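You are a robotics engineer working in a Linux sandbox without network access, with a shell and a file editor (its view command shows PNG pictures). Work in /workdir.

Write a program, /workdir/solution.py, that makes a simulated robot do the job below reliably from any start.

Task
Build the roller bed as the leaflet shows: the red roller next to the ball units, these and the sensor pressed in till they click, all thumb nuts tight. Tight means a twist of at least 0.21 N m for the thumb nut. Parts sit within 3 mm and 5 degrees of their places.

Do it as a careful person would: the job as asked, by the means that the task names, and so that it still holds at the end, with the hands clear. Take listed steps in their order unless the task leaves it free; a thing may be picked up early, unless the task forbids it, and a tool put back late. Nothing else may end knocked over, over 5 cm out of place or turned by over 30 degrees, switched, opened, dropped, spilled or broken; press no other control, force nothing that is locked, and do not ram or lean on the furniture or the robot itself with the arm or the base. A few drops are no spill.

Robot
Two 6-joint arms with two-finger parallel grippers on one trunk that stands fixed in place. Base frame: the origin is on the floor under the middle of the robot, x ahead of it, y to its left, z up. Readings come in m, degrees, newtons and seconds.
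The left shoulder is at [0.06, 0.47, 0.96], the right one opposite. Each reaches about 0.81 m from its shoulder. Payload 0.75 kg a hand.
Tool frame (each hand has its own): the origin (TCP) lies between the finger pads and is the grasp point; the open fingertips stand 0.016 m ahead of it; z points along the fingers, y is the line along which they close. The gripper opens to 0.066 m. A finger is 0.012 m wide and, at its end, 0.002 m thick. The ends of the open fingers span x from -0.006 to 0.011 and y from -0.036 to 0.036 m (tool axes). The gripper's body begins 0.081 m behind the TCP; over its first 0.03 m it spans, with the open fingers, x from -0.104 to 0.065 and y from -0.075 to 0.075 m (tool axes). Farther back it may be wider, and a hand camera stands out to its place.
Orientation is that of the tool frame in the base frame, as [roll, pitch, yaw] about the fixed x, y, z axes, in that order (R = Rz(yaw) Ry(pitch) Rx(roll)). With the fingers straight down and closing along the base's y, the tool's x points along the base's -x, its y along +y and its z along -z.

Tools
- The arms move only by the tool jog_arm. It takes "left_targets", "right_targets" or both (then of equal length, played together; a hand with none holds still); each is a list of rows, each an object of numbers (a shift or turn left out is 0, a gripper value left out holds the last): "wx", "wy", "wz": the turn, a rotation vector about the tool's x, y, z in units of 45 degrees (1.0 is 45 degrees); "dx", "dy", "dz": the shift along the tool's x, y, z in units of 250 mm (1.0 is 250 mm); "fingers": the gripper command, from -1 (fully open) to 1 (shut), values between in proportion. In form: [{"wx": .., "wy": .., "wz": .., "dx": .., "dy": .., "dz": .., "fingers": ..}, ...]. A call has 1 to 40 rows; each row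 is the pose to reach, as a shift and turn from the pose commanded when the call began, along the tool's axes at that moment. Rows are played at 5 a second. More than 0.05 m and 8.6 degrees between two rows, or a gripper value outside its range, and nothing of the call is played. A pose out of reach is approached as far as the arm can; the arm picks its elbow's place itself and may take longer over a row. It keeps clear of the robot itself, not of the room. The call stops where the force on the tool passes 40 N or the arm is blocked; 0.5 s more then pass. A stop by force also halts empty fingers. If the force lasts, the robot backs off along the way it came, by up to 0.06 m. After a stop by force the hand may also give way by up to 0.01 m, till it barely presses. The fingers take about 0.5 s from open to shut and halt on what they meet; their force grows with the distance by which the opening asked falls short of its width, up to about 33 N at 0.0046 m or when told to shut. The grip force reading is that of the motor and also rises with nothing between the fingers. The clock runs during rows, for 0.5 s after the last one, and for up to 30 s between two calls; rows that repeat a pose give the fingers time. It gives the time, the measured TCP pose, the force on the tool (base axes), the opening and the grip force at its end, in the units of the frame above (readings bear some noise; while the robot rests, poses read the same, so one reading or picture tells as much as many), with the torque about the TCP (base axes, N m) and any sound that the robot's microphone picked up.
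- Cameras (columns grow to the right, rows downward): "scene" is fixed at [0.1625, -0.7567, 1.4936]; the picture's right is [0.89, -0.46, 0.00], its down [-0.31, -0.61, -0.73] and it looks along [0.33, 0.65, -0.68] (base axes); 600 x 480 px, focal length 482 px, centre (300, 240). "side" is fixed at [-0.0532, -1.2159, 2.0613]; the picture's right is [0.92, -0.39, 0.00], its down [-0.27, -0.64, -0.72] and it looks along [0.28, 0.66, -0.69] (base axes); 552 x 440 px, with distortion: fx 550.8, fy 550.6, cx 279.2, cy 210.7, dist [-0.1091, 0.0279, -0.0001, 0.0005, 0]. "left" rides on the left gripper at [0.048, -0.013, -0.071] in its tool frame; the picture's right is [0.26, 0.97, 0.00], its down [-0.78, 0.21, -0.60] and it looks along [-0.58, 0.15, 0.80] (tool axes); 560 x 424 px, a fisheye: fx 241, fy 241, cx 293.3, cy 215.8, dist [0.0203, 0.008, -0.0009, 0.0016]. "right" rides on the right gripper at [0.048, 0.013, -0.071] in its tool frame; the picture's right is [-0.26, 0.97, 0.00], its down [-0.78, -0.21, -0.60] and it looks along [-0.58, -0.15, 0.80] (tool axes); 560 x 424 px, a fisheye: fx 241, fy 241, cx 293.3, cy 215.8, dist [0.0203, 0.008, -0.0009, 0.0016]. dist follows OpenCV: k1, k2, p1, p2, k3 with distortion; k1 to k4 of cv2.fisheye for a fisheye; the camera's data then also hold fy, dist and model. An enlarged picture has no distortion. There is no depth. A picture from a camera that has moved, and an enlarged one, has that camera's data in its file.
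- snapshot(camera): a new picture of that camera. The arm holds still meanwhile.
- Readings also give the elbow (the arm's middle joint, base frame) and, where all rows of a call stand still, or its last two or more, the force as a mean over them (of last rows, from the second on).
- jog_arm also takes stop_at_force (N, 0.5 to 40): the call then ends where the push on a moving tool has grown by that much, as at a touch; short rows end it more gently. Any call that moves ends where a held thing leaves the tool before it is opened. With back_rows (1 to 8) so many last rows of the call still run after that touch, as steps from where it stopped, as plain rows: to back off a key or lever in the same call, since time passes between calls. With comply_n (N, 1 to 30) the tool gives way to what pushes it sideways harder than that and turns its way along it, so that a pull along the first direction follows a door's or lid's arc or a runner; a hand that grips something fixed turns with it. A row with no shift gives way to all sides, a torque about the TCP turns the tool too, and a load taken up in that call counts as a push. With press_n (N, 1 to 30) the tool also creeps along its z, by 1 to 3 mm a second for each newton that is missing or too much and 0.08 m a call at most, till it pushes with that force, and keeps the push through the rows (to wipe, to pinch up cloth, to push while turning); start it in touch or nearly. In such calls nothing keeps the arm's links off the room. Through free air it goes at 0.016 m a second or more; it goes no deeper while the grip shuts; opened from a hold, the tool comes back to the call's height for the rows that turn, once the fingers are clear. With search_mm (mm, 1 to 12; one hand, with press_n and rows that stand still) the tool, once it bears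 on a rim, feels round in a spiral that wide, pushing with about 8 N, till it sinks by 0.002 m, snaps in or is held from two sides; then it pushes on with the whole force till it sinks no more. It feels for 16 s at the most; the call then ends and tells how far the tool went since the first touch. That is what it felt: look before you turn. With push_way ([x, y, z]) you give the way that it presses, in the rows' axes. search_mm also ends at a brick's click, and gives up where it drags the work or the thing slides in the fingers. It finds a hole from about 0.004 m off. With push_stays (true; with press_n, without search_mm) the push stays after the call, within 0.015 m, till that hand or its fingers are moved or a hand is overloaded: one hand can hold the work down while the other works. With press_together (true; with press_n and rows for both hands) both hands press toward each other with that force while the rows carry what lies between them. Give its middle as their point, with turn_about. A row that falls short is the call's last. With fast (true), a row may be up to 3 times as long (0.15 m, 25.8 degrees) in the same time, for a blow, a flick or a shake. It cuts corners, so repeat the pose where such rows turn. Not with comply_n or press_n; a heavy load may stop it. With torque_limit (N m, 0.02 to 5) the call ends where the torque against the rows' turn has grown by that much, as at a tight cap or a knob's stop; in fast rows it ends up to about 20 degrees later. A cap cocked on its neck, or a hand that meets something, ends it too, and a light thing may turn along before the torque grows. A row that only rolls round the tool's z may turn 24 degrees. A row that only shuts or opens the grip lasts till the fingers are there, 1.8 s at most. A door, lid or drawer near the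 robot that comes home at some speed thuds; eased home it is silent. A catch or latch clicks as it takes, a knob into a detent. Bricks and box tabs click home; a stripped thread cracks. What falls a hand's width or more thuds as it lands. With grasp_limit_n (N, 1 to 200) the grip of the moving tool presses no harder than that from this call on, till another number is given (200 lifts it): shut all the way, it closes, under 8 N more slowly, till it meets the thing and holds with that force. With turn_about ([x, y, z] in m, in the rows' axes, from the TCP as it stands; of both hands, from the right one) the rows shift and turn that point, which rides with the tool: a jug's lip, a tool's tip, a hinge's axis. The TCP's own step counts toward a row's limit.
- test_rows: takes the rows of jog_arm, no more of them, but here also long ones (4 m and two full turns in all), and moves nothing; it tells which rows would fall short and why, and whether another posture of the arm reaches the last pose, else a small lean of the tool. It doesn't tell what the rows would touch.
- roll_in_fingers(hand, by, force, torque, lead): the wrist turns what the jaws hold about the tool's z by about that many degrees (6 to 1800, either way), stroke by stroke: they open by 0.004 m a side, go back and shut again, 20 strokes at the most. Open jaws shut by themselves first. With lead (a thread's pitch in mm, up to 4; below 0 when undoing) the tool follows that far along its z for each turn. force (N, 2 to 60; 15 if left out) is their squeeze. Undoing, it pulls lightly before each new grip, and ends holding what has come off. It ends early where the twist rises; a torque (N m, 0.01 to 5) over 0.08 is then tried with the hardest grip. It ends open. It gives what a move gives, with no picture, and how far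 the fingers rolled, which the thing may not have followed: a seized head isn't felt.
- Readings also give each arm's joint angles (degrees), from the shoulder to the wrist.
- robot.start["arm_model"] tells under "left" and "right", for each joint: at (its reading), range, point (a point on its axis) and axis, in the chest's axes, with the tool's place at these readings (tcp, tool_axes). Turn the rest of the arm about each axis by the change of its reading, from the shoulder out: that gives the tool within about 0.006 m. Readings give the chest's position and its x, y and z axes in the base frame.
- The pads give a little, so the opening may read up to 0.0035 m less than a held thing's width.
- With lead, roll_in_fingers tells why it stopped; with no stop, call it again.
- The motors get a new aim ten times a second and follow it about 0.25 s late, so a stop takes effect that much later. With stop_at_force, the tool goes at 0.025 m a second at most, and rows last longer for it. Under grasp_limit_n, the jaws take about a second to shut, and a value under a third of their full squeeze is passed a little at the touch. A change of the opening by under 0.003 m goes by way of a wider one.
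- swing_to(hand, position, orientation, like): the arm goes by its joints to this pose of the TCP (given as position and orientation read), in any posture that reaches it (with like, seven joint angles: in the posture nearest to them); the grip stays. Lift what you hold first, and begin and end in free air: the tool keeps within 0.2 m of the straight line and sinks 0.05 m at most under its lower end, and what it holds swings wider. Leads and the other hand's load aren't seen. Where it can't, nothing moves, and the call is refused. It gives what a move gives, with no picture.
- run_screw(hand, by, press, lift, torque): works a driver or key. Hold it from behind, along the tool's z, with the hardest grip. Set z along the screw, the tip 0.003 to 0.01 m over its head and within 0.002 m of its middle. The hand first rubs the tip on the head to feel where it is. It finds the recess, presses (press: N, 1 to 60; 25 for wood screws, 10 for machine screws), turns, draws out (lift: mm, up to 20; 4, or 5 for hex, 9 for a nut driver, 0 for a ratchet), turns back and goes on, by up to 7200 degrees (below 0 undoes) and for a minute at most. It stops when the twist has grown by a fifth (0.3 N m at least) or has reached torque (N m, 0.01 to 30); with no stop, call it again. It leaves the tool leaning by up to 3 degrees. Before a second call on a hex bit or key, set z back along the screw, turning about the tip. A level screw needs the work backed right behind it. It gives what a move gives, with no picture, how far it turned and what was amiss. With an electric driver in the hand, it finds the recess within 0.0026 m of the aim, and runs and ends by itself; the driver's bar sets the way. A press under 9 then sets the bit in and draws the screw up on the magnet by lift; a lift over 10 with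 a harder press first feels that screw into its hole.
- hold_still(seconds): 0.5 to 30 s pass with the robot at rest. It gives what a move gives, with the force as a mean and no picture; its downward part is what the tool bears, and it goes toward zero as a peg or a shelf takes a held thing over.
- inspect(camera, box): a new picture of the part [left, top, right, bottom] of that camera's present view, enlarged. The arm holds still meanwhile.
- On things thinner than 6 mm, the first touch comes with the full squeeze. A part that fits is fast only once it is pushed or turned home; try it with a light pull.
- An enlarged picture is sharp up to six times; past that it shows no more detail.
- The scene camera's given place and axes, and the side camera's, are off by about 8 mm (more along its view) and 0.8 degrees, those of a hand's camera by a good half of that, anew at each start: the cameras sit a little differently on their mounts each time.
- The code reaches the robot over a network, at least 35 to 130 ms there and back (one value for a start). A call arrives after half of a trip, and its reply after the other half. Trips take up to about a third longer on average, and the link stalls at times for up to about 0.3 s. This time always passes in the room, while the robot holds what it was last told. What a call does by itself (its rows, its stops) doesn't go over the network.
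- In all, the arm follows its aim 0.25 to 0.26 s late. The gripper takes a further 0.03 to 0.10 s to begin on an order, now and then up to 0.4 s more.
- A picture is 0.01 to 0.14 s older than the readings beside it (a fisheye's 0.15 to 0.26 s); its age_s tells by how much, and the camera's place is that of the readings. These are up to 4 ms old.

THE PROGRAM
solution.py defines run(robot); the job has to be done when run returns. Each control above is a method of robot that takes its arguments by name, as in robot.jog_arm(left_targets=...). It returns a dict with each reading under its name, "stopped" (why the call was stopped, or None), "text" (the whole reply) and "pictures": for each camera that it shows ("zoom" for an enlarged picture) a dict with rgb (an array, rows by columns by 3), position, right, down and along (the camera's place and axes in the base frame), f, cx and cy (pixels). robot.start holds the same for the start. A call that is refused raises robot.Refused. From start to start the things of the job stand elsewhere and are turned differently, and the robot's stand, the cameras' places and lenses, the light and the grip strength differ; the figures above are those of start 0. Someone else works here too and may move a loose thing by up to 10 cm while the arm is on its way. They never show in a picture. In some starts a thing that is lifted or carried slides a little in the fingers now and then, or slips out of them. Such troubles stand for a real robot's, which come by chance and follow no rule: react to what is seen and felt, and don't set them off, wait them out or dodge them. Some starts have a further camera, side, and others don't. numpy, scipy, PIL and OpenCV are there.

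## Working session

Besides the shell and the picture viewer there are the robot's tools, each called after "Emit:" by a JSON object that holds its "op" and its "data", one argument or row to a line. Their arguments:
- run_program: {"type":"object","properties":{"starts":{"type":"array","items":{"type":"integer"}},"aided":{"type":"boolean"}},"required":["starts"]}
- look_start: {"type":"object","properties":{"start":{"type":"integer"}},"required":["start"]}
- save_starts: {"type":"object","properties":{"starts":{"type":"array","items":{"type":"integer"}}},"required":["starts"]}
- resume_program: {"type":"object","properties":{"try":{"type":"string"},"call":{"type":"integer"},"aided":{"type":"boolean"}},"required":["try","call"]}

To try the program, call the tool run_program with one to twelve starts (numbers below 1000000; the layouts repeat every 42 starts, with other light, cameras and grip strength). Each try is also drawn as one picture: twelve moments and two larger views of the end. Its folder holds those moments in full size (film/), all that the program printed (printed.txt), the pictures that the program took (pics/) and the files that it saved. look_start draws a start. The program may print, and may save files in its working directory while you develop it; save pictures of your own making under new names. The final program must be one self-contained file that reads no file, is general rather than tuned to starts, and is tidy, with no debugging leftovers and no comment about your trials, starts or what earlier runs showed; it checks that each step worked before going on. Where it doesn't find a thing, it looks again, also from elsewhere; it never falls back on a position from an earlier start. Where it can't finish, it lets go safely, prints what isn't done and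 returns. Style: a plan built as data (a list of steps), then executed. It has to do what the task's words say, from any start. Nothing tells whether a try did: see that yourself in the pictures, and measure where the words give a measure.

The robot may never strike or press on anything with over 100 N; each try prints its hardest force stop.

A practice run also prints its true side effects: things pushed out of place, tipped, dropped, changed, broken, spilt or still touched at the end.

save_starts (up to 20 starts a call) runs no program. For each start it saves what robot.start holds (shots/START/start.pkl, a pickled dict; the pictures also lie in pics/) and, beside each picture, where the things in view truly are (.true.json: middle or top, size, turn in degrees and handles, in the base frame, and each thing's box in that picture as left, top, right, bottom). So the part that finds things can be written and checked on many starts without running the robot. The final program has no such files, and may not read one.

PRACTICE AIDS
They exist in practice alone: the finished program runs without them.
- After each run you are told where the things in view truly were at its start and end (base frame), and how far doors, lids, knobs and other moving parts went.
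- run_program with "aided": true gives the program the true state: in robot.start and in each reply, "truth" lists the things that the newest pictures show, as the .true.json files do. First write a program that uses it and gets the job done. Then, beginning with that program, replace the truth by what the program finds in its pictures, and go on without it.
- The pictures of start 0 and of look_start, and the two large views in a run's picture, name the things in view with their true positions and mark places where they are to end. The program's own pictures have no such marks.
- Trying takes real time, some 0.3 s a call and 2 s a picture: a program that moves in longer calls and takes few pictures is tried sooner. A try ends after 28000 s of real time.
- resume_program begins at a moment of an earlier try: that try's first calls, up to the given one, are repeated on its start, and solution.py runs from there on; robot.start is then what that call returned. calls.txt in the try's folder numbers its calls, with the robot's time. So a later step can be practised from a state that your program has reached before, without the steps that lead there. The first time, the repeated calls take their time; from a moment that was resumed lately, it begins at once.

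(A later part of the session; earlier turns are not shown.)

```bash
cd /workdir && ls && wc -l src/*.py exp/*.py *.py && cat src/a_base.py src/b_vision.py
```

```text
__pycache__
build.sh
dev.py
exp
lg
lib.py
mock.py
mont.py
pics
py
runs
shots
show.py
solution.py
src
start0
tab.py
tmp
   104 src/a_base.py
   308 src/b_vision.py
   297 src/c_arm.py
   175 src/d_shapes.py
    90 src/e_calib.py
   192 src/f_cell.py
    11 exp/a1.py
    35 exp/a2.py
    24 exp/a3.py
    21 exp/a4.py
    36 exp/a5.py
    11 exp/a6.py
    16 exp/a7.py
    15 exp/a8.py
    12 exp/e1.py
    41 exp/e2.py
    32 exp/e3.py
    11 exp/e4.py
    29 exp/e5.py
    18 exp/e5m.py
    55 exp/fm.py
    37 exp/g1.py
    32 exp/g2.py
    24 exp/g3.py
    31 exp/geo.py
    59 exp/kin0.py
    13 exp/x0.py
    60 exp/x1.py
    20 exp/x2.py
    78 exp/x3.py
    18 exp/x4.py
    23 dev.py
    15 lib.py
    48 mock.py
    14 mont.py
    10 show.py
  1220 solution.py
    11 tab.py
  3246 total
"""Builds the roller bed: sensor, ball units, rollers, guide rails, thumb nuts."""
import contextlib
import copy
import functools

import cv2
import numpy as np
from scipy.spatial.transform import Rotation

MM = 0.001
DEG = np.pi / 180
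UP = np.array([0.0, 0.0, 1.0])
HANDS = ("left", "right")
BENCH = 0.74


# ---------------------------------------------------------------- geometry

def unit(v):
    return v / (np.linalg.norm(v, axis=-1, keepdims=True) + 1e-12)


def norm(v):
    return float(np.linalg.norm(v))


def level(v):
    return unit(np.array([v[0], v[1], 0.0]))


def heading(v):
    return float(np.arctan2(v[1], v[0]))


def wrap(angle, period=2 * np.pi):
    return (angle + period / 2) % period - period / 2


def rot_x(a):
    c, s = np.cos(a), np.sin(a)
    return np.array([[1.0, 0, 0], [0, c, -s], [0, s, c]])


def rot_y(a):
    c, s = np.cos(a), np.sin(a)
    return np.array([[c, 0, s], [0, 1.0, 0], [-s, 0, c]])


def rot_z(a):
    c, s = np.cos(a), np.sin(a)
    return np.array([[c, -s, 0], [s, c, 0], [0, 0, 1.0]])


def rot(vector):
    return cv2.Rodrigues(np.asarray(vector, float))[0]


def rotvec(matrix):
    return Rotation.from_matrix(matrix[:3, :3]).as_rotvec()


def rot_between(a, b):
    axis = np.cross(a, b)
    return rot(unit(axis) * np.arctan2(norm(axis), a @ b))


def pose(position=(0, 0, 0), turn=None):
    T = np.eye(4)
    T[:3, 3] = position
    if turn is not None:
        T[:3, :3] = turn
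    return T


def inv(T):
    return pose(-T[:3, :3].T @ T[:3, 3], T[:3, :3].T)


def apply(T, points):
    return np.asarray(points, float) @ T[:3, :3].T + T[:3, 3]


def shifted(T, by):
    return pose(T[:3, 3] + by, T[:3, :3])


def nudged(T, twist):
    """T shifted by twist[:3] and turned about its own origin by twist[3:]."""
    return pose(T[:3, 3] + twist[:3], rot(twist[3:]) @ T[:3, :3])


def twist_between(A, B):
    return np.r_[B[:3, 3] - A[:3, 3], rotvec(B[:3, :3] @ A[:3, :3].T)]


def turned_about(T, point, turn):
    return pose(point + turn @ (T[:3, 3] - point), turn @ T[:3, :3])


def axes_from(z, y):
    x = unit(np.cross(y, z))
    return np.column_stack([x, np.cross(unit(z), x), unit(z)])


# ---------------------------------------------------------------- pictures

class View:
    """A picture, its lens and the camera's pose (x right, y down, z along)."""

    def __init__(self, picture):
        self.rgb = np.ascontiguousarray(picture["rgb"], dtype=np.uint8)
        self.focal = np.array([picture["f"], picture.get("fy", picture["f"])], float)
        self.centre = np.array([picture["cx"], picture["cy"]], float) - 0.5
        self.model = picture.get("model")
        self.dist = picture.get("dist")
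        axes = np.column_stack([picture[k] for k in ("right", "down", "along")])
        self.pose = pose(picture["position"], Rotation.from_matrix(axes).as_matrix())
        self.usable = np.ones(self.rgb.shape[:2], np.uint8)
        if self.model == "fisheye":
            self.usable[:] = 0
            cv2.circle(self.usable, tuple(int(c) for c in self.centre), int(1.12 * self.focal[0]), 1, -1)
        self._smooth = {}
        self._hsv = None

    @property
    def position(self):
        return self.pose[:3, 3]

    @property
    def hsv(self):
        if self._hsv is None:
            self._hsv = cv2.cvtColor(cv2.GaussianBlur(self.rgb, (0, 0), 0.8), cv2.COLOR_RGB2HSV)
        return self._hsv

    def reduced(self, times):
        """The same view with fewer, quieter pixels."""
        small = copy.copy(self)
        size = tuple(n // times for n in self.usable.shape[::-1])
        small.rgb = cv2.resize(self.rgb, size, interpolation=cv2.INTER_AREA)
        small.usable = cv2.resize(self.usable, size, interpolation=cv2.INTER_NEAREST)
        scale = np.divide(size, self.usable.shape[::-1])
        small.focal, small.centre = self.focal * scale, (self.centre + 0.5) * scale - 0.5
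        small._smooth, small._hsv = {}, None
        return small

    def _bent(self, r):
        if self.model == "fisheye":
            a = np.arctan(r)
            return a * np.polyval([*self.dist[::-1], 1.0], a * a)
        if self.model:
            r2 = np.minimum(r * r, 1.0)
            return r * (1 + self.dist[0] * r2 + self.dist[1] * r2 * r2)
        return r

    def project(self, points):
        local = (np.asarray(points) - self.position) @ self.pose[:3, :3]
        flat = local[..., :2] / np.maximum(local[..., 2:], 1e-3)
        if self.model:
            r = np.linalg.norm(flat, axis=-1, keepdims=True) + 1e-9
            flat = flat * self._bent(r) / r
        return flat * self.focal + self.centre

    def rays(self, pixels):
        flat = (np.asarray(pixels, float) - self.centre) / self.focal
        seen = np.linalg.norm(flat, axis=-1, keepdims=True) + 1e-9
        table = np.tan(np.linspace(0, 1.45, 600))
        flat = flat * np.interp(seen, self._bent(table), table) / seen
        return unit(np.concatenate([flat, np.ones_like(seen)], -1)) @ self.pose[:3, :3].T

    def on_plane(self, pixels, height):
        rays = self.rays(pixels)
        return self.position + rays * (height - self.position[2]) / np.minimum(rays[..., 2:], -1e-3)

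    def shows(self, pixels, border=3):
        h, w = self.usable.shape
        u, v = np.round(pixels[..., 0]).astype(int), np.round(pixels[..., 1]).astype(int)
        inside = (u >= border) & (v >= border) & (u < w - border) & (v < h - border)
        return inside & (self.usable[np.clip(v, 0, h - 1), np.clip(u, 0, w - 1)] > 0)

    def smooth(self, sigma):
        """The picture blurred, on a scale that makes shade and light count alike."""
        if sigma not in self._smooth:
            self._smooth[sigma] = cv2.GaussianBlur(20 * np.sqrt(self.rgb.astype(np.float32) + 15), (0, 0), sigma)
        return self._smooth[sigma]

    def steps_across(self, pixels, normals, offsets, sigma=0.8):
        """Strength of the colour step at these offsets along each normal, averaged along the edge."""
        image = self.smooth(sigma)
        along = normals[:, ::-1] * [1.5 * sigma, -1.5 * sigma]
        line = pixels[:, None] + normals[:, None] * np.r_[offsets[0] - 1, offsets, offsets[-1] + 1][:, None]
        colour = sum(sample(image, line + k * along[:, None]) for k in (-1, 0, 1)) / 3
        return np.linalg.norm(colour[:, 2:] - colour[:, :-2], axis=-1)


def sample(image, pixels):
    pixels = pixels.astype(np.float32)
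    return cv2.remap(image, pixels[..., 0], pixels[..., 1], cv2.INTER_LINEAR, borderMode=cv2.BORDER_REPLICATE)


def box_points(xs, ys, zs, spacing=14):
    """Points on the faces of a box given in mm."""
    axes = [np.linspace(a, b, 2 + int(abs(b - a) / spacing)) for a, b in (xs, ys, zs)]
    points = np.stack(np.meshgrid(*axes), -1).reshape(-1, 3)
    return points[((points == points.min(0)) | (points == points.max(0))).any(1)] * MM


class Shape:
    """Edges of a part, and the boxes and upright cylinders that can hide edges."""

    def __init__(self, spacing):
        self.spacing = spacing * MM
        self.points, self.tangents = np.zeros((0, 3)), np.zeros((0, 3))
        self.boxes, self.cylinders, self.barrels, self.balls = [], [], [], []

    def _add(self, points, tangents):
        self.points = np.vstack([self.points, points])
        self.tangents = np.vstack([self.tangents, unit(tangents)])

    def _fractions(self, length, least=1):
        n = max(least, int(round(length / self.spacing)))
        return (np.arange(n)[:, None] + 0.5) / n

    def lines(self, *corners):
        corners = np.array(corners, float) * MM
        for a, b in zip(corners, corners[1:]):
            points = a + (b - a) * self._fractions(norm(b - a))
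            self._add(points, np.tile(b - a, (len(points), 1)))

    def circle(self, r, z, x=0, y=0):
        a = 2 * np.pi * self._fractions(2 * np.pi * r * MM, 16)[:, 0]
        self._add(np.c_[x + r * np.cos(a), y + r * np.sin(a), z + 0 * a] * MM, np.c_[-np.sin(a), np.cos(a), 0 * a])

    def box(self, xs, ys, zs):
        self.boxes.append(np.sort(np.array([xs, ys, zs], float), axis=1).T * MM)

    def rectangle(self, xs, ys, z):
        self.lines(*[(xs[i], ys[j], z) for i, j in ((0, 0), (1, 0), (1, 1), (0, 1), (0, 0))])

    def rounded(self, half_x, half_y, r, z):
        corners = [(np.sign(np.cos(middle)) * (half_x - r) + r * np.cos(a),
                    np.sign(np.sin(middle)) * (half_y - r) + r * np.sin(a), z)
                   for middle in np.arange(45, 360, 90) * DEG for a in middle + np.linspace(-45, 45, 4) * DEG]
        self.lines(*corners, corners[0])

    def cylinder(self, r, z0, z1, x=0, y=0, outline=True):
        self.cylinders.append(np.array([x, y, r, z0, z1]) * MM)
        if outline:
            self.barrels.append(self.cylinders[-1])

    def edges(self, eye):
        """Points and tangents of the fixed edges and of the outlines seen from eye."""
        points, tangents = [self.points], [self.tangents]
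        for x, y, r, z0, z1 in self.barrels:
            away = np.hypot(eye[0] - x, eye[1] - y)
            if away > 1.5 * r:
                z = z0 + (z1 - z0) * self._fractions(z1 - z0, 4)[:, 0]
                for side in (-1, 1):
                    a = heading(eye[:2] - (x, y)) + side * np.arccos(r / away)
                    points.append(np.c_[0 * z + x + r * np.cos(a), 0 * z + y + r * np.sin(a), z])
                    tangents.append(np.tile(UP, (len(z), 1)))
        for z, r in self.balls:
            sight = eye - z * UP
            a = np.linspace(0, 2 * np.pi, 24, endpoint=False)
            ring = np.c_[np.cos(a), np.sin(a), 0 * a] @ rot_between(UP, unit(sight)).T
            k = r / norm(sight)
            points.append(z * UP + r * (k * unit(sight) + np.sqrt(1 - k * k) * ring))
            tangents.append(np.cross(unit(sight), ring))
        return np.vstack(points), np.vstack(tangents)

    def hides(self, points, eye, grow=-0.3 * MM):
        """Which of the points have a solid between them and the eye."""
        way = eye - points
        way[np.abs(way) < 1e-9] = 1e-9
        hidden = np.zeros(len(points), bool)
        for low, high in self.boxes:
            a, b = (low - grow - points) / way, (high + grow - points) / way
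            hidden |= np.maximum(np.minimum(a, b).max(1), 0) < np.minimum(np.maximum(a, b).min(1), 1)
        for x, y, r, z0, z1 in self.cylinders:
            flat = points[:, :2] - (x, y)
            square = (way[:, :2] ** 2).sum(1)
            mid = -(flat * way[:, :2]).sum(1) / square
            half = np.sqrt(np.maximum(mid ** 2 - ((flat ** 2).sum(1) - (r + grow) ** 2) / square, 0))
            a, b = (z0 - grow - points[:, 2]) / way[:, 2], (z1 + grow - points[:, 2]) / way[:, 2]
            enter = np.maximum(np.maximum(np.minimum(a, b), mid - half), 0)
            hidden |= enter < np.minimum(np.minimum(np.maximum(a, b), mid + half), 1)
        return hidden

    def skin(self):
        """Points spread over the solids' surfaces."""
        points = [box_points(*(np.transpose(box) / MM)) for box in self.boxes]
        for x, y, r, z0, z1 in self.cylinders:
            points.append([(x + r * np.cos(a), y + r * np.sin(a), z) for a in np.arange(12) * 30 * DEG
                           for z in np.linspace(z0, z1, 2 + int((z1 - z0) / 0.015))])
        return np.vstack(points)

    def distance(self, points):
        """Distance of the points from the solids, negative inside."""
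        best = np.full(len(points), np.inf)
        gaps = [np.maximum(low - points, points - high) for low, high in self.boxes]
        gaps += [np.c_[np.hypot(points[:, 0] - x, points[:, 1] - y) - r,
                       np.maximum(z0 - points[:, 2], points[:, 2] - z1)] for x, y, r, z0, z1 in self.cylinders]
        for gap in gaps:
            best = np.minimum(best, np.linalg.norm(np.maximum(gap, 0), axis=1) + np.minimum(gap.max(1), 0))
        return best


def visible_edges(view, shape, T, others=()):
    """The edge points of a shape at pose T that the view shows: own, pixel and pixel normal."""
    eye = apply(inv(T), view.position)
    own, tangents = shape.edges(eye)
    points = apply(T, own)
    pixels = view.project(points)
    keep = np.flatnonzero(view.shows(pixels))
    keep = keep[~shape.hides(own[keep], eye)]
    for other, place in others:
        back = inv(place)
        keep = keep[~other.hides(apply(back, points[keep]), apply(back, view.position), 0.0)]
    sight = unit(points[keep] - view.position)
    tangents = tangents[keep] @ T[:3, :3].T
    along = unit(view.project(points[keep] + 1e-4 * tangents) - pixels[keep])
    across = np.abs((sight * tangents).sum(1)) < 0.97
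    return own[keep][across], pixels[keep][across], (along[:, ::-1] * [1, -1])[across]


def edge_score(views, shape, T, others=(), reach=1):
    """How well the pictures bear out the shape's edges (0 to 1), and how many points were tried."""
    marks = []
    for view in views:
        _, pixels, normals = visible_edges(view, shape, T, others)
        if len(pixels):
            across = view.steps_across(pixels, normals, np.arange(-reach - 1, reach + 2))
            peaks = across[:, 1:-1] * (across[:, 1:-1] >= np.maximum(across[:, 2:], across[:, :-2]))
            along = view.steps_across(pixels, normals[:, ::-1] * [1, -1], np.zeros(1))[:, 0]
            marks.append(np.clip((peaks.max(1) - 1.5 * along - 3) / 9, 0, 1))
    marks = np.concatenate(marks) if marks else np.zeros(0)
    return (float(marks.mean()) if len(marks) else 0.0), len(marks)


class Fit:
    """A pose found from edges; information is the inverse covariance of its twist."""

    def __init__(self, T, information, score, count):
        self.pose, self.information, self.score, self.count = T, information, score, count


def fit_edges(views, shape, guess, spread, reaches=(8, 5, 3, 2), others=(), start=None):
    """Draws the shape's edges onto colour steps. spread: the guess's six sigmas or its covariance."""
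    spread = np.asarray(spread, float)
    prior = np.diag(spread ** -2) if spread.ndim == 1 else np.linalg.inv(spread)
    T, information = guess if start is None else start, np.zeros((6, 6))
    for reach in reaches:
        rows, places, strengths = [], [], []
        offsets = np.arange(-reach - 1, reach + 2)
        for view in views:
            own, pixels, normals = visible_edges(view, shape, T, others)
            if not len(own):
                continue
            g = view.steps_across(pixels, normals, offsets)
            before, here, after = g[:, :-2], g[:, 1:-1], g[:, 2:]
            peak = (here >= before) & (here > after)
            places.append(offsets[1:-1] + peak * 0.5 * (after - before) / np.maximum(2 * here - before - after, 1e-3))
            strengths.append(peak * np.clip(here - 3, 0, None) / (here + 12))
            points = apply(T, own)
            slope = np.stack([((view.project(points + 1e-5 * e) - pixels) * normals).sum(1) / 1e-5
                              for e in np.eye(3)], 1)
            rows.append(np.c_[slope, np.cross(points - T[:3, 3], slope)])
        if not rows:
            break
        J, places, strengths = np.vstack(rows), np.vstack(places), np.vstack(strengths)
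        step, drift = np.zeros(6), twist_between(guess, T)
        noise = 0.5 * (1 + len(J) / 60)
        for sigma in np.maximum(np.array([0.7, 0.55, 0.4, 0.3, 0.25]) * reach, 0.7):
            weight = strengths * np.exp(-0.5 * ((places - (J @ step)[:, None]) / sigma) ** 2)
            total = weight.sum(1)
            aim = (weight * places).sum(1) / (total + 1e-9)
            trust = total / (total + 0.25) / noise
            information = (J.T * trust) @ J
            step = np.linalg.solve(information + prior, (J.T * trust) @ aim - prior @ drift)
        T = nudged(T, step)
    return Fit(T, information, *edge_score(views, shape, T, others))


def search_edges(view, shape, poses, shifts, blur=2.5):
    """For each pose, the shift at which most of its edges meet edges of like direction; best first."""
    image = view.smooth(0.8)
    gx, gy = cv2.Sobel(image, cv2.CV_32F, 1, 0) / 4, cv2.Sobel(image, cv2.CV_32F, 0, 1) / 4
    xx, xy, yy = (gx * gx).sum(2), (gx * gy).sum(2), (gy * gy).sum(2)
    strength = np.clip((np.sqrt(xx + yy) - 4) / 12, 0, 1) * view.usable
    angle = 0.5 * np.arctan2(2 * xy, xx - yy)
    maps = np.array([cv2.GaussianBlur(strength * np.square(np.square(np.square(np.cos(angle - a)))), (0, 0), blur)
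                     for a in np.float32(np.arange(8) * np.pi / 8)])
    maps = np.pad((maps - 0.5 * np.roll(maps, 4, 0))[:, 1:-1, 1:-1], ((0, 0), (1, 1), (1, 1)))
    found = []
    for T in poses:
        eye = apply(inv(T), view.position)
        own, tangents = shape.edges(eye)
        keep = np.flatnonzero(~shape.hides(own, eye))
        keep = keep[::1 + len(keep) // 300]
        points = apply(T, own[keep])
        along = view.project(points + 1e-4 * tangents[keep] @ T[:3, :3].T) - view.project(points)
        kind = np.round(np.arctan2(-along[:, 0], along[:, 1]) / np.pi * 8).astype(int) % 8
        pixels = np.clip(np.round(view.project(points + shifts[:, None])), 0, np.array(maps.shape[:0:-1]) - 1)
        marks = maps[kind, pixels[..., 1].astype(int), pixels[..., 0].astype(int)].mean(1)
        found.append((marks.max(), shifted(T, shifts[marks.argmax()])))
    return [T for _, T in sorted(found, key=lambda item: -item[0])]


def grid(half_x, half_y, step):
    return np.array([(x, y, 0) for x in np.arange(-half_x, half_x + 1e-9, step)
                     for y in np.arange(-half_y, half_y + 1e-9, step)])
```

```bash
cd /workdir && cat src/c_arm.py src/d_shapes.py
```

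```text
# ---------------------------------------------------------------- arms

UPPER_ARM = np.array([0.05955, 0.0, 0.3])
FOREARM = 0.3
WRIST_TO_TCP = 0.1997
JOINT_LOW = np.array([-100, -100, 18, -170, 10, -173]) * DEG
JOINT_HIGH = np.array([170, 68.5, 170, 170, 123, 173]) * DEG
PLAY = np.array([0.14, 0.3, 0.42, 0.18, 0.25, 0.18]) * DEG   # how far friction keeps a joint behind its command
LOADED_PLAY = np.array([0.0, 0.07, 0.0, 0.0, 0.0, 0.0]) * DEG
SAG = np.array([0.0, 0.15, 0.14, 0.0, 0.0, 0.0]) * DEG       # droop for each N m of the arm's own weight
STIFFNESS = np.array([78.0, 255, 227, 50, 120, 10.4])        # N m per radian
FULL_OPENING = 0.066
ROW_TIME = 0.2
DOWN = rot_y(np.pi)
PAD = np.array([3.8, 0.0, 12.5]) * MM                        # where the fingertips pinch, in the tool frame


class Trouble(Exception):
    """A step did not work out."""


class Arm:
    """One arm. Its joint angles q are true ones: the readings plus the offsets found by calibration."""

    def __init__(self, robot, hand):
        self.robot, self.hand = robot, hand
        start = robot.start
        self.side = 1 if hand == "left" else -1
        self.signs = np.array([-self.side, 1, 1, -self.side, 1, -self.side])
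        self.shoulder = np.round(np.add(start["chest position"], start["arm_model"][hand]["point"][1]), 3)
        self.offsets = np.zeros(6)
        self.drift = np.zeros(3)
        self.load, self.tip = 0.0, PAD
        self.heard = ""
        self.take(start)
        self.lens = View(start["pictures"][hand])
        self.mount = self.given_mount = inv(self.forward(self.read)) @ self.lens.pose
        self.command, self.anchored = self.forward(self.read), False

    def chain(self, q):
        """The tool's pose, and a point on and the direction of each joint's axis."""
        waist = rot_z(q[0])
        fore = waist @ rot_y(q[1] + q[2])
        wrist = fore @ rot_z(q[3]) @ rot_y(q[4])
        elbow = self.shoulder + waist @ rot_y(q[1]) @ UPPER_ARM
        centre = elbow + fore[:, 2] * FOREARM
        tool = pose(centre + wrist[:, 2] * WRIST_TO_TCP, wrist @ rot_z(q[5]))
        points = np.array([self.shoulder, self.shoulder, elbow, centre, centre, centre])
        return tool, points, np.array([UP, waist[:, 1], waist[:, 1], fore[:, 2], wrist[:, 1], wrist[:, 2]])

    def forward(self, q):
        return self.chain(q)[0]

    def jacobian(self, q, point=None):
        tool, points, axes = self.chain(q)
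        return np.vstack([np.cross(axes, (tool[:3, 3] if point is None else point) - points).T, axes.T])

    def weight_torques(self, q):
        tool, points, axes = self.chain(q)
        torques = np.zeros(6)
        for mass, centre, n in ((0.8, 0.3 * points[1] + 0.7 * points[2], 2),
                                (0.75, 0.4 * points[2] + 0.6 * points[3], 3),
                                (0.75, apply(tool, (-0.012, 0, -0.11)), 6)):
            lever = centre - points[:n]
            torques[:n] += 9.81 * mass * (lever[:, 0] * axes[:n, 1] - lever[:, 1] * axes[:n, 0])
        return torques

    def solve_all(self, poses):
        """The joint angles for each of many tool poses; not-a-number where one is out of reach."""
        x, y, z = (poses[:, :3, 3] - poses[:, :3, 2] * WRIST_TO_TCP - self.shoulder).T
        upper, crook = norm(UPPER_ARM), np.arctan2(UPPER_ARM[0], UPPER_ARM[2])
        cosine = np.clip((x * x + y * y + z * z - upper ** 2 - FOREARM ** 2) / (2 * upper * FOREARM), -1, 1)
        waist, bend = np.arctan2(y, x), np.arccos(cosine)
        lean = np.arctan2(np.hypot(x, y), z) - np.arctan2(FOREARM * np.sin(bend), upper + FOREARM * cosine)
        c, s, cf, sf = np.cos(waist), np.sin(waist), np.cos(lean + bend), np.sin(lean + bend)
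        M = np.array([[c * cf, s * cf, -sf], [-s, c, 0 * c], [c * sf, s * sf, cf]]).transpose(2, 0, 1) @ poses[:, :3, :3]
        q = np.column_stack([waist, lean - crook, bend + crook, np.arctan2(M[:, 1, 2], M[:, 0, 2]),
                             np.arccos(np.clip(M[:, 2, 2], -1, 1)), np.arctan2(M[:, 2, 1], -M[:, 2, 0])])
        q[np.any((q - self.offsets < JOINT_LOW) | (q - self.offsets > JOINT_HIGH), axis=1)] = np.nan
        return q

    def solve(self, T):
        q = self.solve_all(T[None])[0]
        return None if np.isnan(q[0]) else q

    def strain(self, poses):
        """How awkward each pose is for the arm; infinite where too little leeway is left."""
        q = self.solve_all(poses) / DEG
        with np.errstate(invalid="ignore"):
            excess = np.column_stack([(50 - q[:, 2]) / 20, (q[:, 2] - 140) / 20, (45 - q[:, 4]) / 25,
                                      (q[:, 4] - 100) / 16, (np.abs(q[:, 3]) - 100) / 55, (np.abs(q[:, 5]) - 125) / 40])
            cost = (np.maximum(excess, 0) ** 2).sum(1) + np.abs(q[:, 3]) / 250 + np.abs(q[:, 5]) / 400
            return np.where(excess.max(1) < 1, cost, np.inf)

    def take(self, reply):
        """Notes a reply's readings; the pose read sharpens the rounded joint angles."""
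        def reading(name):
            return reply[f"{self.hand}_{name}"]
        rough = np.delete(reading("joint angles"), 2) * self.signs * DEG
        seen = pose(reading("position"), Rotation.from_euler("xyz", reading("orientation"), degrees=True).as_matrix())
        weights = np.repeat([6.0, 1.0], 3)
        A = np.vstack([self.jacobian(rough) * weights[:, None], np.eye(6)])
        gap = twist_between(self.forward(rough), seen) * weights
        self.read = rough + np.linalg.lstsq(A, np.r_[gap, np.zeros(6)], rcond=None)[0]
        self.opening = reading("opening")
        self.force = np.array(reply.get(f"{self.hand}_mean force", reading("wrist_force")), float)
        self.torque = np.array(reading("torque"), float)
        self.reply = reply
        self.heard += reply["text"]

    @property
    def q(self):
        return self.read + self.offsets

    @property
    def tool(self):
        return self.forward(self.q)

    def aim(self, q, push=None):
        """The command under which the joints rest at q free of friction, pushing with a wrench at the TCP."""
        wrench = np.r_[0, 0, self.load, 0, 0, 0] + (0 if push is None else push)
        return q - self.offsets - SAG * self.weight_torques(q) + self.jacobian(q).T @ wrench / STIFFNESS

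    def joints_for(self, T):
        q = self.solve(T)
        if q is None:
            raise Trouble(f"a pose is out of the {self.hand} arm's reach")
        return q

    def along(self, path, opening=None, push=None, rest=1):
        """Commands that lead the joints along a path, ahead of their friction, and leave them relaxed."""
        commands, last, lead = [], self.q, np.zeros(6)
        for q in path:
            lead = np.clip(lead + (q - last) / (0.06 * DEG), -1, 1)
            commands.append((self.aim(q, push) + lead * (PLAY + LOADED_PLAY * abs(self.weight_torques(q))), opening))
            last = q
        return commands + [commands[-1]] * rest + [(self.aim(last, push), opening)] * (rest > 0)

    def line(self, T, steps, begin=None):
        """Joint angles along the straight way to a pose."""
        begin = self.tool if begin is None else begin
        way = twist_between(begin, T)
        return [self.joints_for(nudged(begin, way * k / steps)) for k in range(1, steps + 1)]

    def steps_to(self, T, speed):
        way = twist_between(self.tool, T)
        return int(max(norm(way[:3]) / (speed * ROW_TIME), norm(way[3:]) / (7 * DEG))) + 1

    def miss(self, T):
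        """How far the tip, the point of the hand or its load that matters, is from where this pose puts it."""
        return apply(T, self.tip) - apply(self.tool, self.tip)

    def anchor(self):
        """Makes the commanded pose known again after a stop. The hand has to be in free air."""
        if not self.anchored:
            self.swing(self.aim(self.q))

    def swing(self, joints):
        T = self.forward(joints)
        self.take(self.robot.swing_to(
            hand=self.hand, position=T[:3, 3].tolist(), like=np.insert(joints * self.signs / DEG, 2, 0).tolist(),
            orientation=Rotation.from_matrix(T[:3, :3]).as_euler("xyz", degrees=True).tolist()))
        self.anchored, self.drift = not self.reply["stopped"], np.zeros(3)
        self.command = T if self.anchored else self.forward(self.read)

    def look(self, at=None, radius=0.05):
        """A picture of the hand camera; with at, an enlarged one of that radius round that point."""
        camera = self.tool @ self.mount
        if at is None:
            picture = self.robot.snapshot(camera=self.hand)["pictures"][self.hand]
        else:
            self.lens.pose = camera
            half = np.clip(self.lens.focal[0] * np.arctan2(radius, norm(at - camera[:3, 3])), 45, 150)
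            size = np.array(self.lens.usable.shape[::-1])
            middle = np.clip(self.lens.project(at), half, size - half)
            box = [int(v) for v in np.r_[middle - half, middle + half]]
            picture = self.robot.inspect(camera=self.hand, box=box)["pictures"]["zoom"]
        view = View(picture)
        view.pose, view.read = camera, self.read
        for piece in finger_pieces(self.opening, 1.0):
            outline = np.clip(view.project(apply(self.tool, piece)), -3000, 3000).astype(np.int32)
            cv2.fillConvexPoly(view.usable, cv2.convexHull(outline), 0)
        return view


def play(commands, **options):
    """Plays lists of (joint command, opening), one for each arm, as rows. Returns why it was stopped."""
    arms = list(commands)
    most = (25.5 if options.get("fast") else 8.55) * DEG
    rows, last = [], [arm.command for arm in arms]
    for stage in zip(*commands.values()):
        goals = [shifted(arm.forward(joints), arm.drift) for arm, (joints, _) in zip(arms, stage)]
        ways = [twist_between(a, b) for a, b in zip(last, goals)]
        n = int(max(max(norm(way[:3]) / 0.048, norm(way[3:]) / (0.96 * most)) for way in ways)) + 1
        rows += [[(nudged(a, way * k / n), opening) for a, way, (_, opening) in zip(last, ways, stage)]
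                 for k in range(1, n + 1)]
        last = goals
    while rows:
        moves = np.array([[twist_between(np.eye(4), inv(arm.command) @ goal) for arm, (goal, _) in zip(arms, row)]
                          for row in rows[:40]])
        jumps = np.linalg.norm(np.diff(moves[:, :, 3:], axis=0), axis=2).max(1, initial=0) > most
        count = 1 + int(np.argmax(np.r_[jumps, True]))
        targets = {f"{arm.hand}_targets": [as_row(moves[k, i], rows[k][i][1]) for k in range(count)]
                   for i, arm in enumerate(arms)}
        reply = arms[0].robot.jog_arm(**targets, **options)
        for arm, (goal, _) in zip(arms, rows[count - 1]):
            arm.take(reply)
            arm.command = goal
            if reply["stopped"]:
                arm.command, arm.drift, arm.anchored = arm.forward(arm.read), np.zeros(3), False
        if reply["stopped"]:
            return reply["stopped"]
        rows = rows[count:]
    return None


def as_row(move, opening):
    row = dict(zip(("dx", "dy", "dz", "wx", "wy", "wz"), np.r_[move[:3] / 0.25, move[3:] / (45 * DEG)].tolist()))
    if opening is not None:
        row["fingers"] = float(np.clip(1 - 2 * opening / FULL_OPENING, -1, 1))
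    return row


def move(commands, **options):
    stopped = play(commands, **options)
    if stopped:
        raise Trouble(stopped)


def glide(goals, speed=0.05, opening=None, push=None, rest=2):
    """Moves each tool straight to its goal."""
    steps = max(arm.steps_to(T, speed) for arm, T in goals.items())
    move({arm: arm.along(arm.line(T, steps), opening, push, rest) for arm, T in goals.items()})


def set_fingers(arms, opening, rows=3, **options):
    move({arm: [(arm.aim(arm.q), opening)] * rows for arm in arms}, **options)


def settle(goals, across=0.6 * MM, upward=1.5 * MM, tries=6):
    """Corrects arms in free air till each tip is read that near its goal."""
    for _ in range(tries):
        commands = {}
        for arm, T in goals.items():
            miss = arm.miss(T)
            if norm(miss[:2]) > across or abs(miss[2]) > upward:
                arm.drift = np.clip(arm.drift + 0.3 * miss, -4 * MM, 4 * MM)
                commands[arm] = arm.along([arm.joints_for(T)], rest=2)
        if not commands:
            break
        move(commands)


def hull_points(corners, n=6):
    """Points on all lines between the corners of a convex body, in metres."""
    corners = np.array(corners, float) * MM
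    i, j = np.triu_indices(len(corners), 1)
    return (corners[i] + (corners[j] - corners[i]) * np.linspace(0, 1, n)[:, None, None]).reshape(-1, 3)


# A finger's sections from the tip back, in mm of the tool frame: z, x from and to, y beyond half the opening.
FINGER = [(16, -1.1, 8.7, 0.1, 1.9), (-5, -8.7, 13, 2.2, 10.8), (-25, -16, 17, 4.2, 19.7),
          (-42, -22.3, 21, 6, 24), (-50, -26, 28, 6.5, 25), (-60, -26, 28, 6.5, 25), (-81, -22, 18, 7, 26)]


def finger_pieces(opening, grow=0.0):
    return [hull_points([(x, side * (opening / MM / 2 + y), z + grow) for z, x0, x1, y0, y1 in pair
                         for x in (x0 - grow, x1 + grow) for y in (y0 - grow, y1 + grow)], 4)
            for side in (-1, 1) for pair in zip(FINGER, FINGER[1:])]


def finger_outline(opening):
    shape = Shape(2)
    for side in (-1, 1):
        inner = [(x0, side * (opening / MM / 2 + y0), z) for z, x0, _, y0, _ in FINGER[:4]]
        outer = [(x1, side * (opening / MM / 2 + y1), z) for z, _, x1, _, y1 in FINGER[:3]]
        shape.lines((outer[0][0], *inner[0][1:]), *inner)
        shape.lines(*outer)
    return shape


@functools.lru_cache(maxsize=None)
def hand_points(opening_mm):
    """Points on the hand in the tool frame, and the berth that each is given."""
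    table = np.array(FINGER[::-1])
    fingers = []
    for z in np.r_[16:-14:-3, -14:-82:-8]:
        x0, x1, y0, y1 = (np.interp(z, table[:, 0], table[:, k]) for k in range(1, 5))
        fingers += [(x, side * (opening_mm / 2 + y), z) for x in np.linspace(x0, x1, 3 if z > 5 else 5)
                    for y in (y0, y1) for side in (-1, 1)]
    body = np.vstack([box_points((-30, 25), (-75, 75), (-110, -81), 20), box_points((40, 65), (-27, 27), (-92, -66)),
                      box_points((-115, 20), (-22, 22), (-150, -100), 25),
                      box_points((-35, 35), (-35, 35), (-235, -150), 40)])
    fingers = np.array(fingers) * MM
    return np.vstack([fingers, body]), np.r_[0.03 * (0.016 - fingers[:, 2]), np.full(len(body), 3 * MM)]


# ---------------------------------------------------------------- the parts (mm; the frame's x points at its block)

SLOTS = [84, 32, -20, -72, -124]
STUD_X, STUD_Y, STUD_TOP = 150, 72, 72
WALL_TOP, BLOCK_TOP, HOLE_X, HOLE_Y = 45, 34, 140, 36


def frame_shape():
    shape = Shape(5)
    shape.box((-180, 180), (-95, 95), (0, 6))
    shape.rectangle((-180, 180), (-95, 95), 6)
    shape.box((112, 168), (-61, 61), (6, BLOCK_TOP))
    for x in (112, 168):
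        for z in (6, BLOCK_TOP):
            shape.lines((x, -61, z), (x, 61, z))
    ends = [-170] + [x + side * 4.5 for x in SLOTS[::-1] for side in (-1, 1)] + [170]
    for side in (-1, 1):
        ys = (side * 61, side * 83)
        shape.box((-170, 170), ys, (6, BLOCK_TOP))
        shape.rectangle((-170, 170), ys, 6)
        for x in (-170, 170):
            for y in ys:
                shape.lines((x, y, 6), (x, y, BLOCK_TOP))
        for a, b in zip(ends[::2], ends[1::2]):
            shape.box((a, b), ys, (BLOCK_TOP - 1, WALL_TOP - 1.8))
            shape.box((a + 1.7, b - 1.7), ys, (BLOCK_TOP, WALL_TOP))
            shape.rectangle((a + 1.7, b - 1.7), ys, WALL_TOP)
            for x in (a, b):
                shape.lines((x, ys[0], BLOCK_TOP), (x, ys[0], WALL_TOP - 1.8), (x, ys[1], WALL_TOP - 1.8),
                            (x, ys[1], BLOCK_TOP))
        for x in SLOTS:
            shape.rectangle((x - 4.5, x + 4.5), ys, BLOCK_TOP)
        for x in (-STUD_X, STUD_X):
            shape.cylinder(2.7, WALL_TOP, STUD_TOP, x, side * STUD_Y)
            shape.circle(2.2, STUD_TOP, x, side * STUD_Y)
    shape.spacing = 1.5 * MM
    for y, r in ((-HOLE_Y, 9.2), (0, 6.1), (HOLE_Y, 9.2)):
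        shape.circle(r, BLOCK_TOP, HOLE_X, y)
    return shape


def nut_shape():
    shape = Shape(1.2)
    a = np.linspace(0, 2 * np.pi, 65)
    r = 13.12 + 0.88 * np.cos(8 * a)
    for z in (4.2, 17):
        shape.lines(*np.c_[r * np.cos(a), r * np.sin(a), z + 0 * a])
    shape.cylinder(13.1, 4.2, 17, outline=False)
    shape.cylinder(8.7, 0, 4.2)
    for r, z in ((3.33, 17), (3.3, 0.1), (8.7, 0.2)):
        shape.circle(r, z)
    return shape


def sensor_shape():
    shape = Shape(1.2)
    shape.cylinder(6, 0.8, 10)
    shape.cylinder(9, 10, 25)
    for r, z in ((5, 0), (9, 10), (9, 25), (8, 26), (5, 26.1)):
        shape.circle(r, z)
    return shape


def ball_unit_shape():
    shape = Shape(1.2)
    shape.cylinder(9, 0.8, 10)
    shape.cylinder(11.95, 10, 20.7)
    shape.cylinder(8, 20, 23.7, outline=False)
    shape.cylinder(3.6, 23, 28.5, outline=False)
    for r, z in ((8, 0), (11.95, 10), (11.95, 20.7), (8, 23.7)):
        shape.circle(r, z)
    shape.balls.append((23 * MM, 6.6 * MM))
    return shape


def roller_shape():
    shape = Shape(2.5)
    shape.cylinder(15.6, -59, 59)
    for side in (-1, 1):
        shape.cylinder(3.9, *sorted((side * 59, side * 76)))
        shape.circle(15.2, side * 59.2)
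        shape.circle(3.4, side * 76)
    return shape


def rail_shape():
    shape = Shape(3)
    shape.box((-162, 162), (-10, 10), (0, 14))
    shape.box((-165, 165), (-7, 7), (0, 14))
    for z in (0.2, 13.8):
        shape.rounded(165, 10, 4, z)
    for x in (-STUD_X, STUD_X):
        shape.circle(3.5, 14, x)
    return shape


def board_shape():
    shape = Shape(5)
    shape.box((-101, 101), (-70, 70), (0, 16))
    shape.box((-105, 105), (-66, 66), (0, 16))
    for z in (0, 16):
        shape.rounded(105, 70, 8, z)
    for x, r in ((-60, 10), (0, 7), (60, 10)):
        shape.circle(r, 16, x, 35)
    return shape


def rest_shape():
    shape = Shape(5)
    shape.box((-122.5, 122.5), (-65, 65), (0, 5))
    shape.rounded(122.5, 65, 8, 5)
    for side in (-1, 1):
        for x in np.arange(-125, 126, 50):
            shape.box(np.clip((x - 12, x + 12), -117, 117), (side * 38, side * 50), (5, 11))
    return shape


def leaflet_shape():
    """The origin is the middle of its front foot; x points to its back."""
    shape = Shape(8)
    shape.lines((0, -210, 1), (0, 210, 1), (125, 210, 265), (125, -210, 265), (0, -210, 1))
    for k in range(12):
        shape.box((125 * k / 12, 193), (-210, 210), (265 * k / 12, 265 * (k + 1) / 12))
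    return shape


def backdrop_shape():
    """The wall behind the bench with its bins, from the middle of the frame and with a margin."""
    shape = Shape(8)
    shape.box((380, 420), (-900, 900), (0, 700))
    shape.box((260, 420), (-900, 900), (180, 700))
    return shape


class Kind:
    """A sort of thing: its shape, its width where it is gripped, how high up that is, and its weight."""

    def __init__(self, name, shape, width=0.0, hold=0.0, weight=0.0):
        self.name, self.shape, self.width, self.hold, self.weight = name, shape, width * MM, hold * MM, weight
        self.skin = shape.skin()
        self.low, self.high = self.skin.min(0), self.skin.max(0)
        self.middle = (self.low + self.high) / 2
        self.radius = float(np.linalg.norm(self.skin - self.middle, axis=1).max())


FRAME = Kind("frame", frame_shape())
BOARD = Kind("board", board_shape())
REST = Kind("roller rest", rest_shape())
LEAFLET = Kind("leaflet", leaflet_shape())
BACKDROP = Kind("backdrop", backdrop_shape())
SENSOR = Kind("sensor", sensor_shape(), 18, 18, 0.2)
BALL_UNIT = Kind("ball unit", ball_unit_shape(), 24, 17, 0.5)
NUT = Kind("thumb nut", nut_shape(), 27, 10.5, 0.2)
RED_ROLLER = Kind("red roller", roller_shape(), 31, 0, 1.5)
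STEEL_ROLLER = Kind("steel roller", RED_ROLLER.shape, 31, 0, 1.5)
RAIL = Kind("guide rail", rail_shape(), 20, 7, 1.0)


class Thing:
    def __init__(self, kind, T):
        self.kind, self.pose, self.built_in = kind, T, False

    @property
    def middle(self):
        return apply(self.pose, self.kind.middle)

    def distance(self, points, within=0.03):
        """The points' distances from the thing, as far as they are under the given one."""
        own, distances = apply(inv(self.pose), points), np.full(len(points), within)
        near = np.all((own > self.kind.low - within) & (own < self.kind.high + within), axis=1)
        if near.any():
            distances[near] = np.minimum(self.kind.shape.distance(own[near]), within)
        return distances
```

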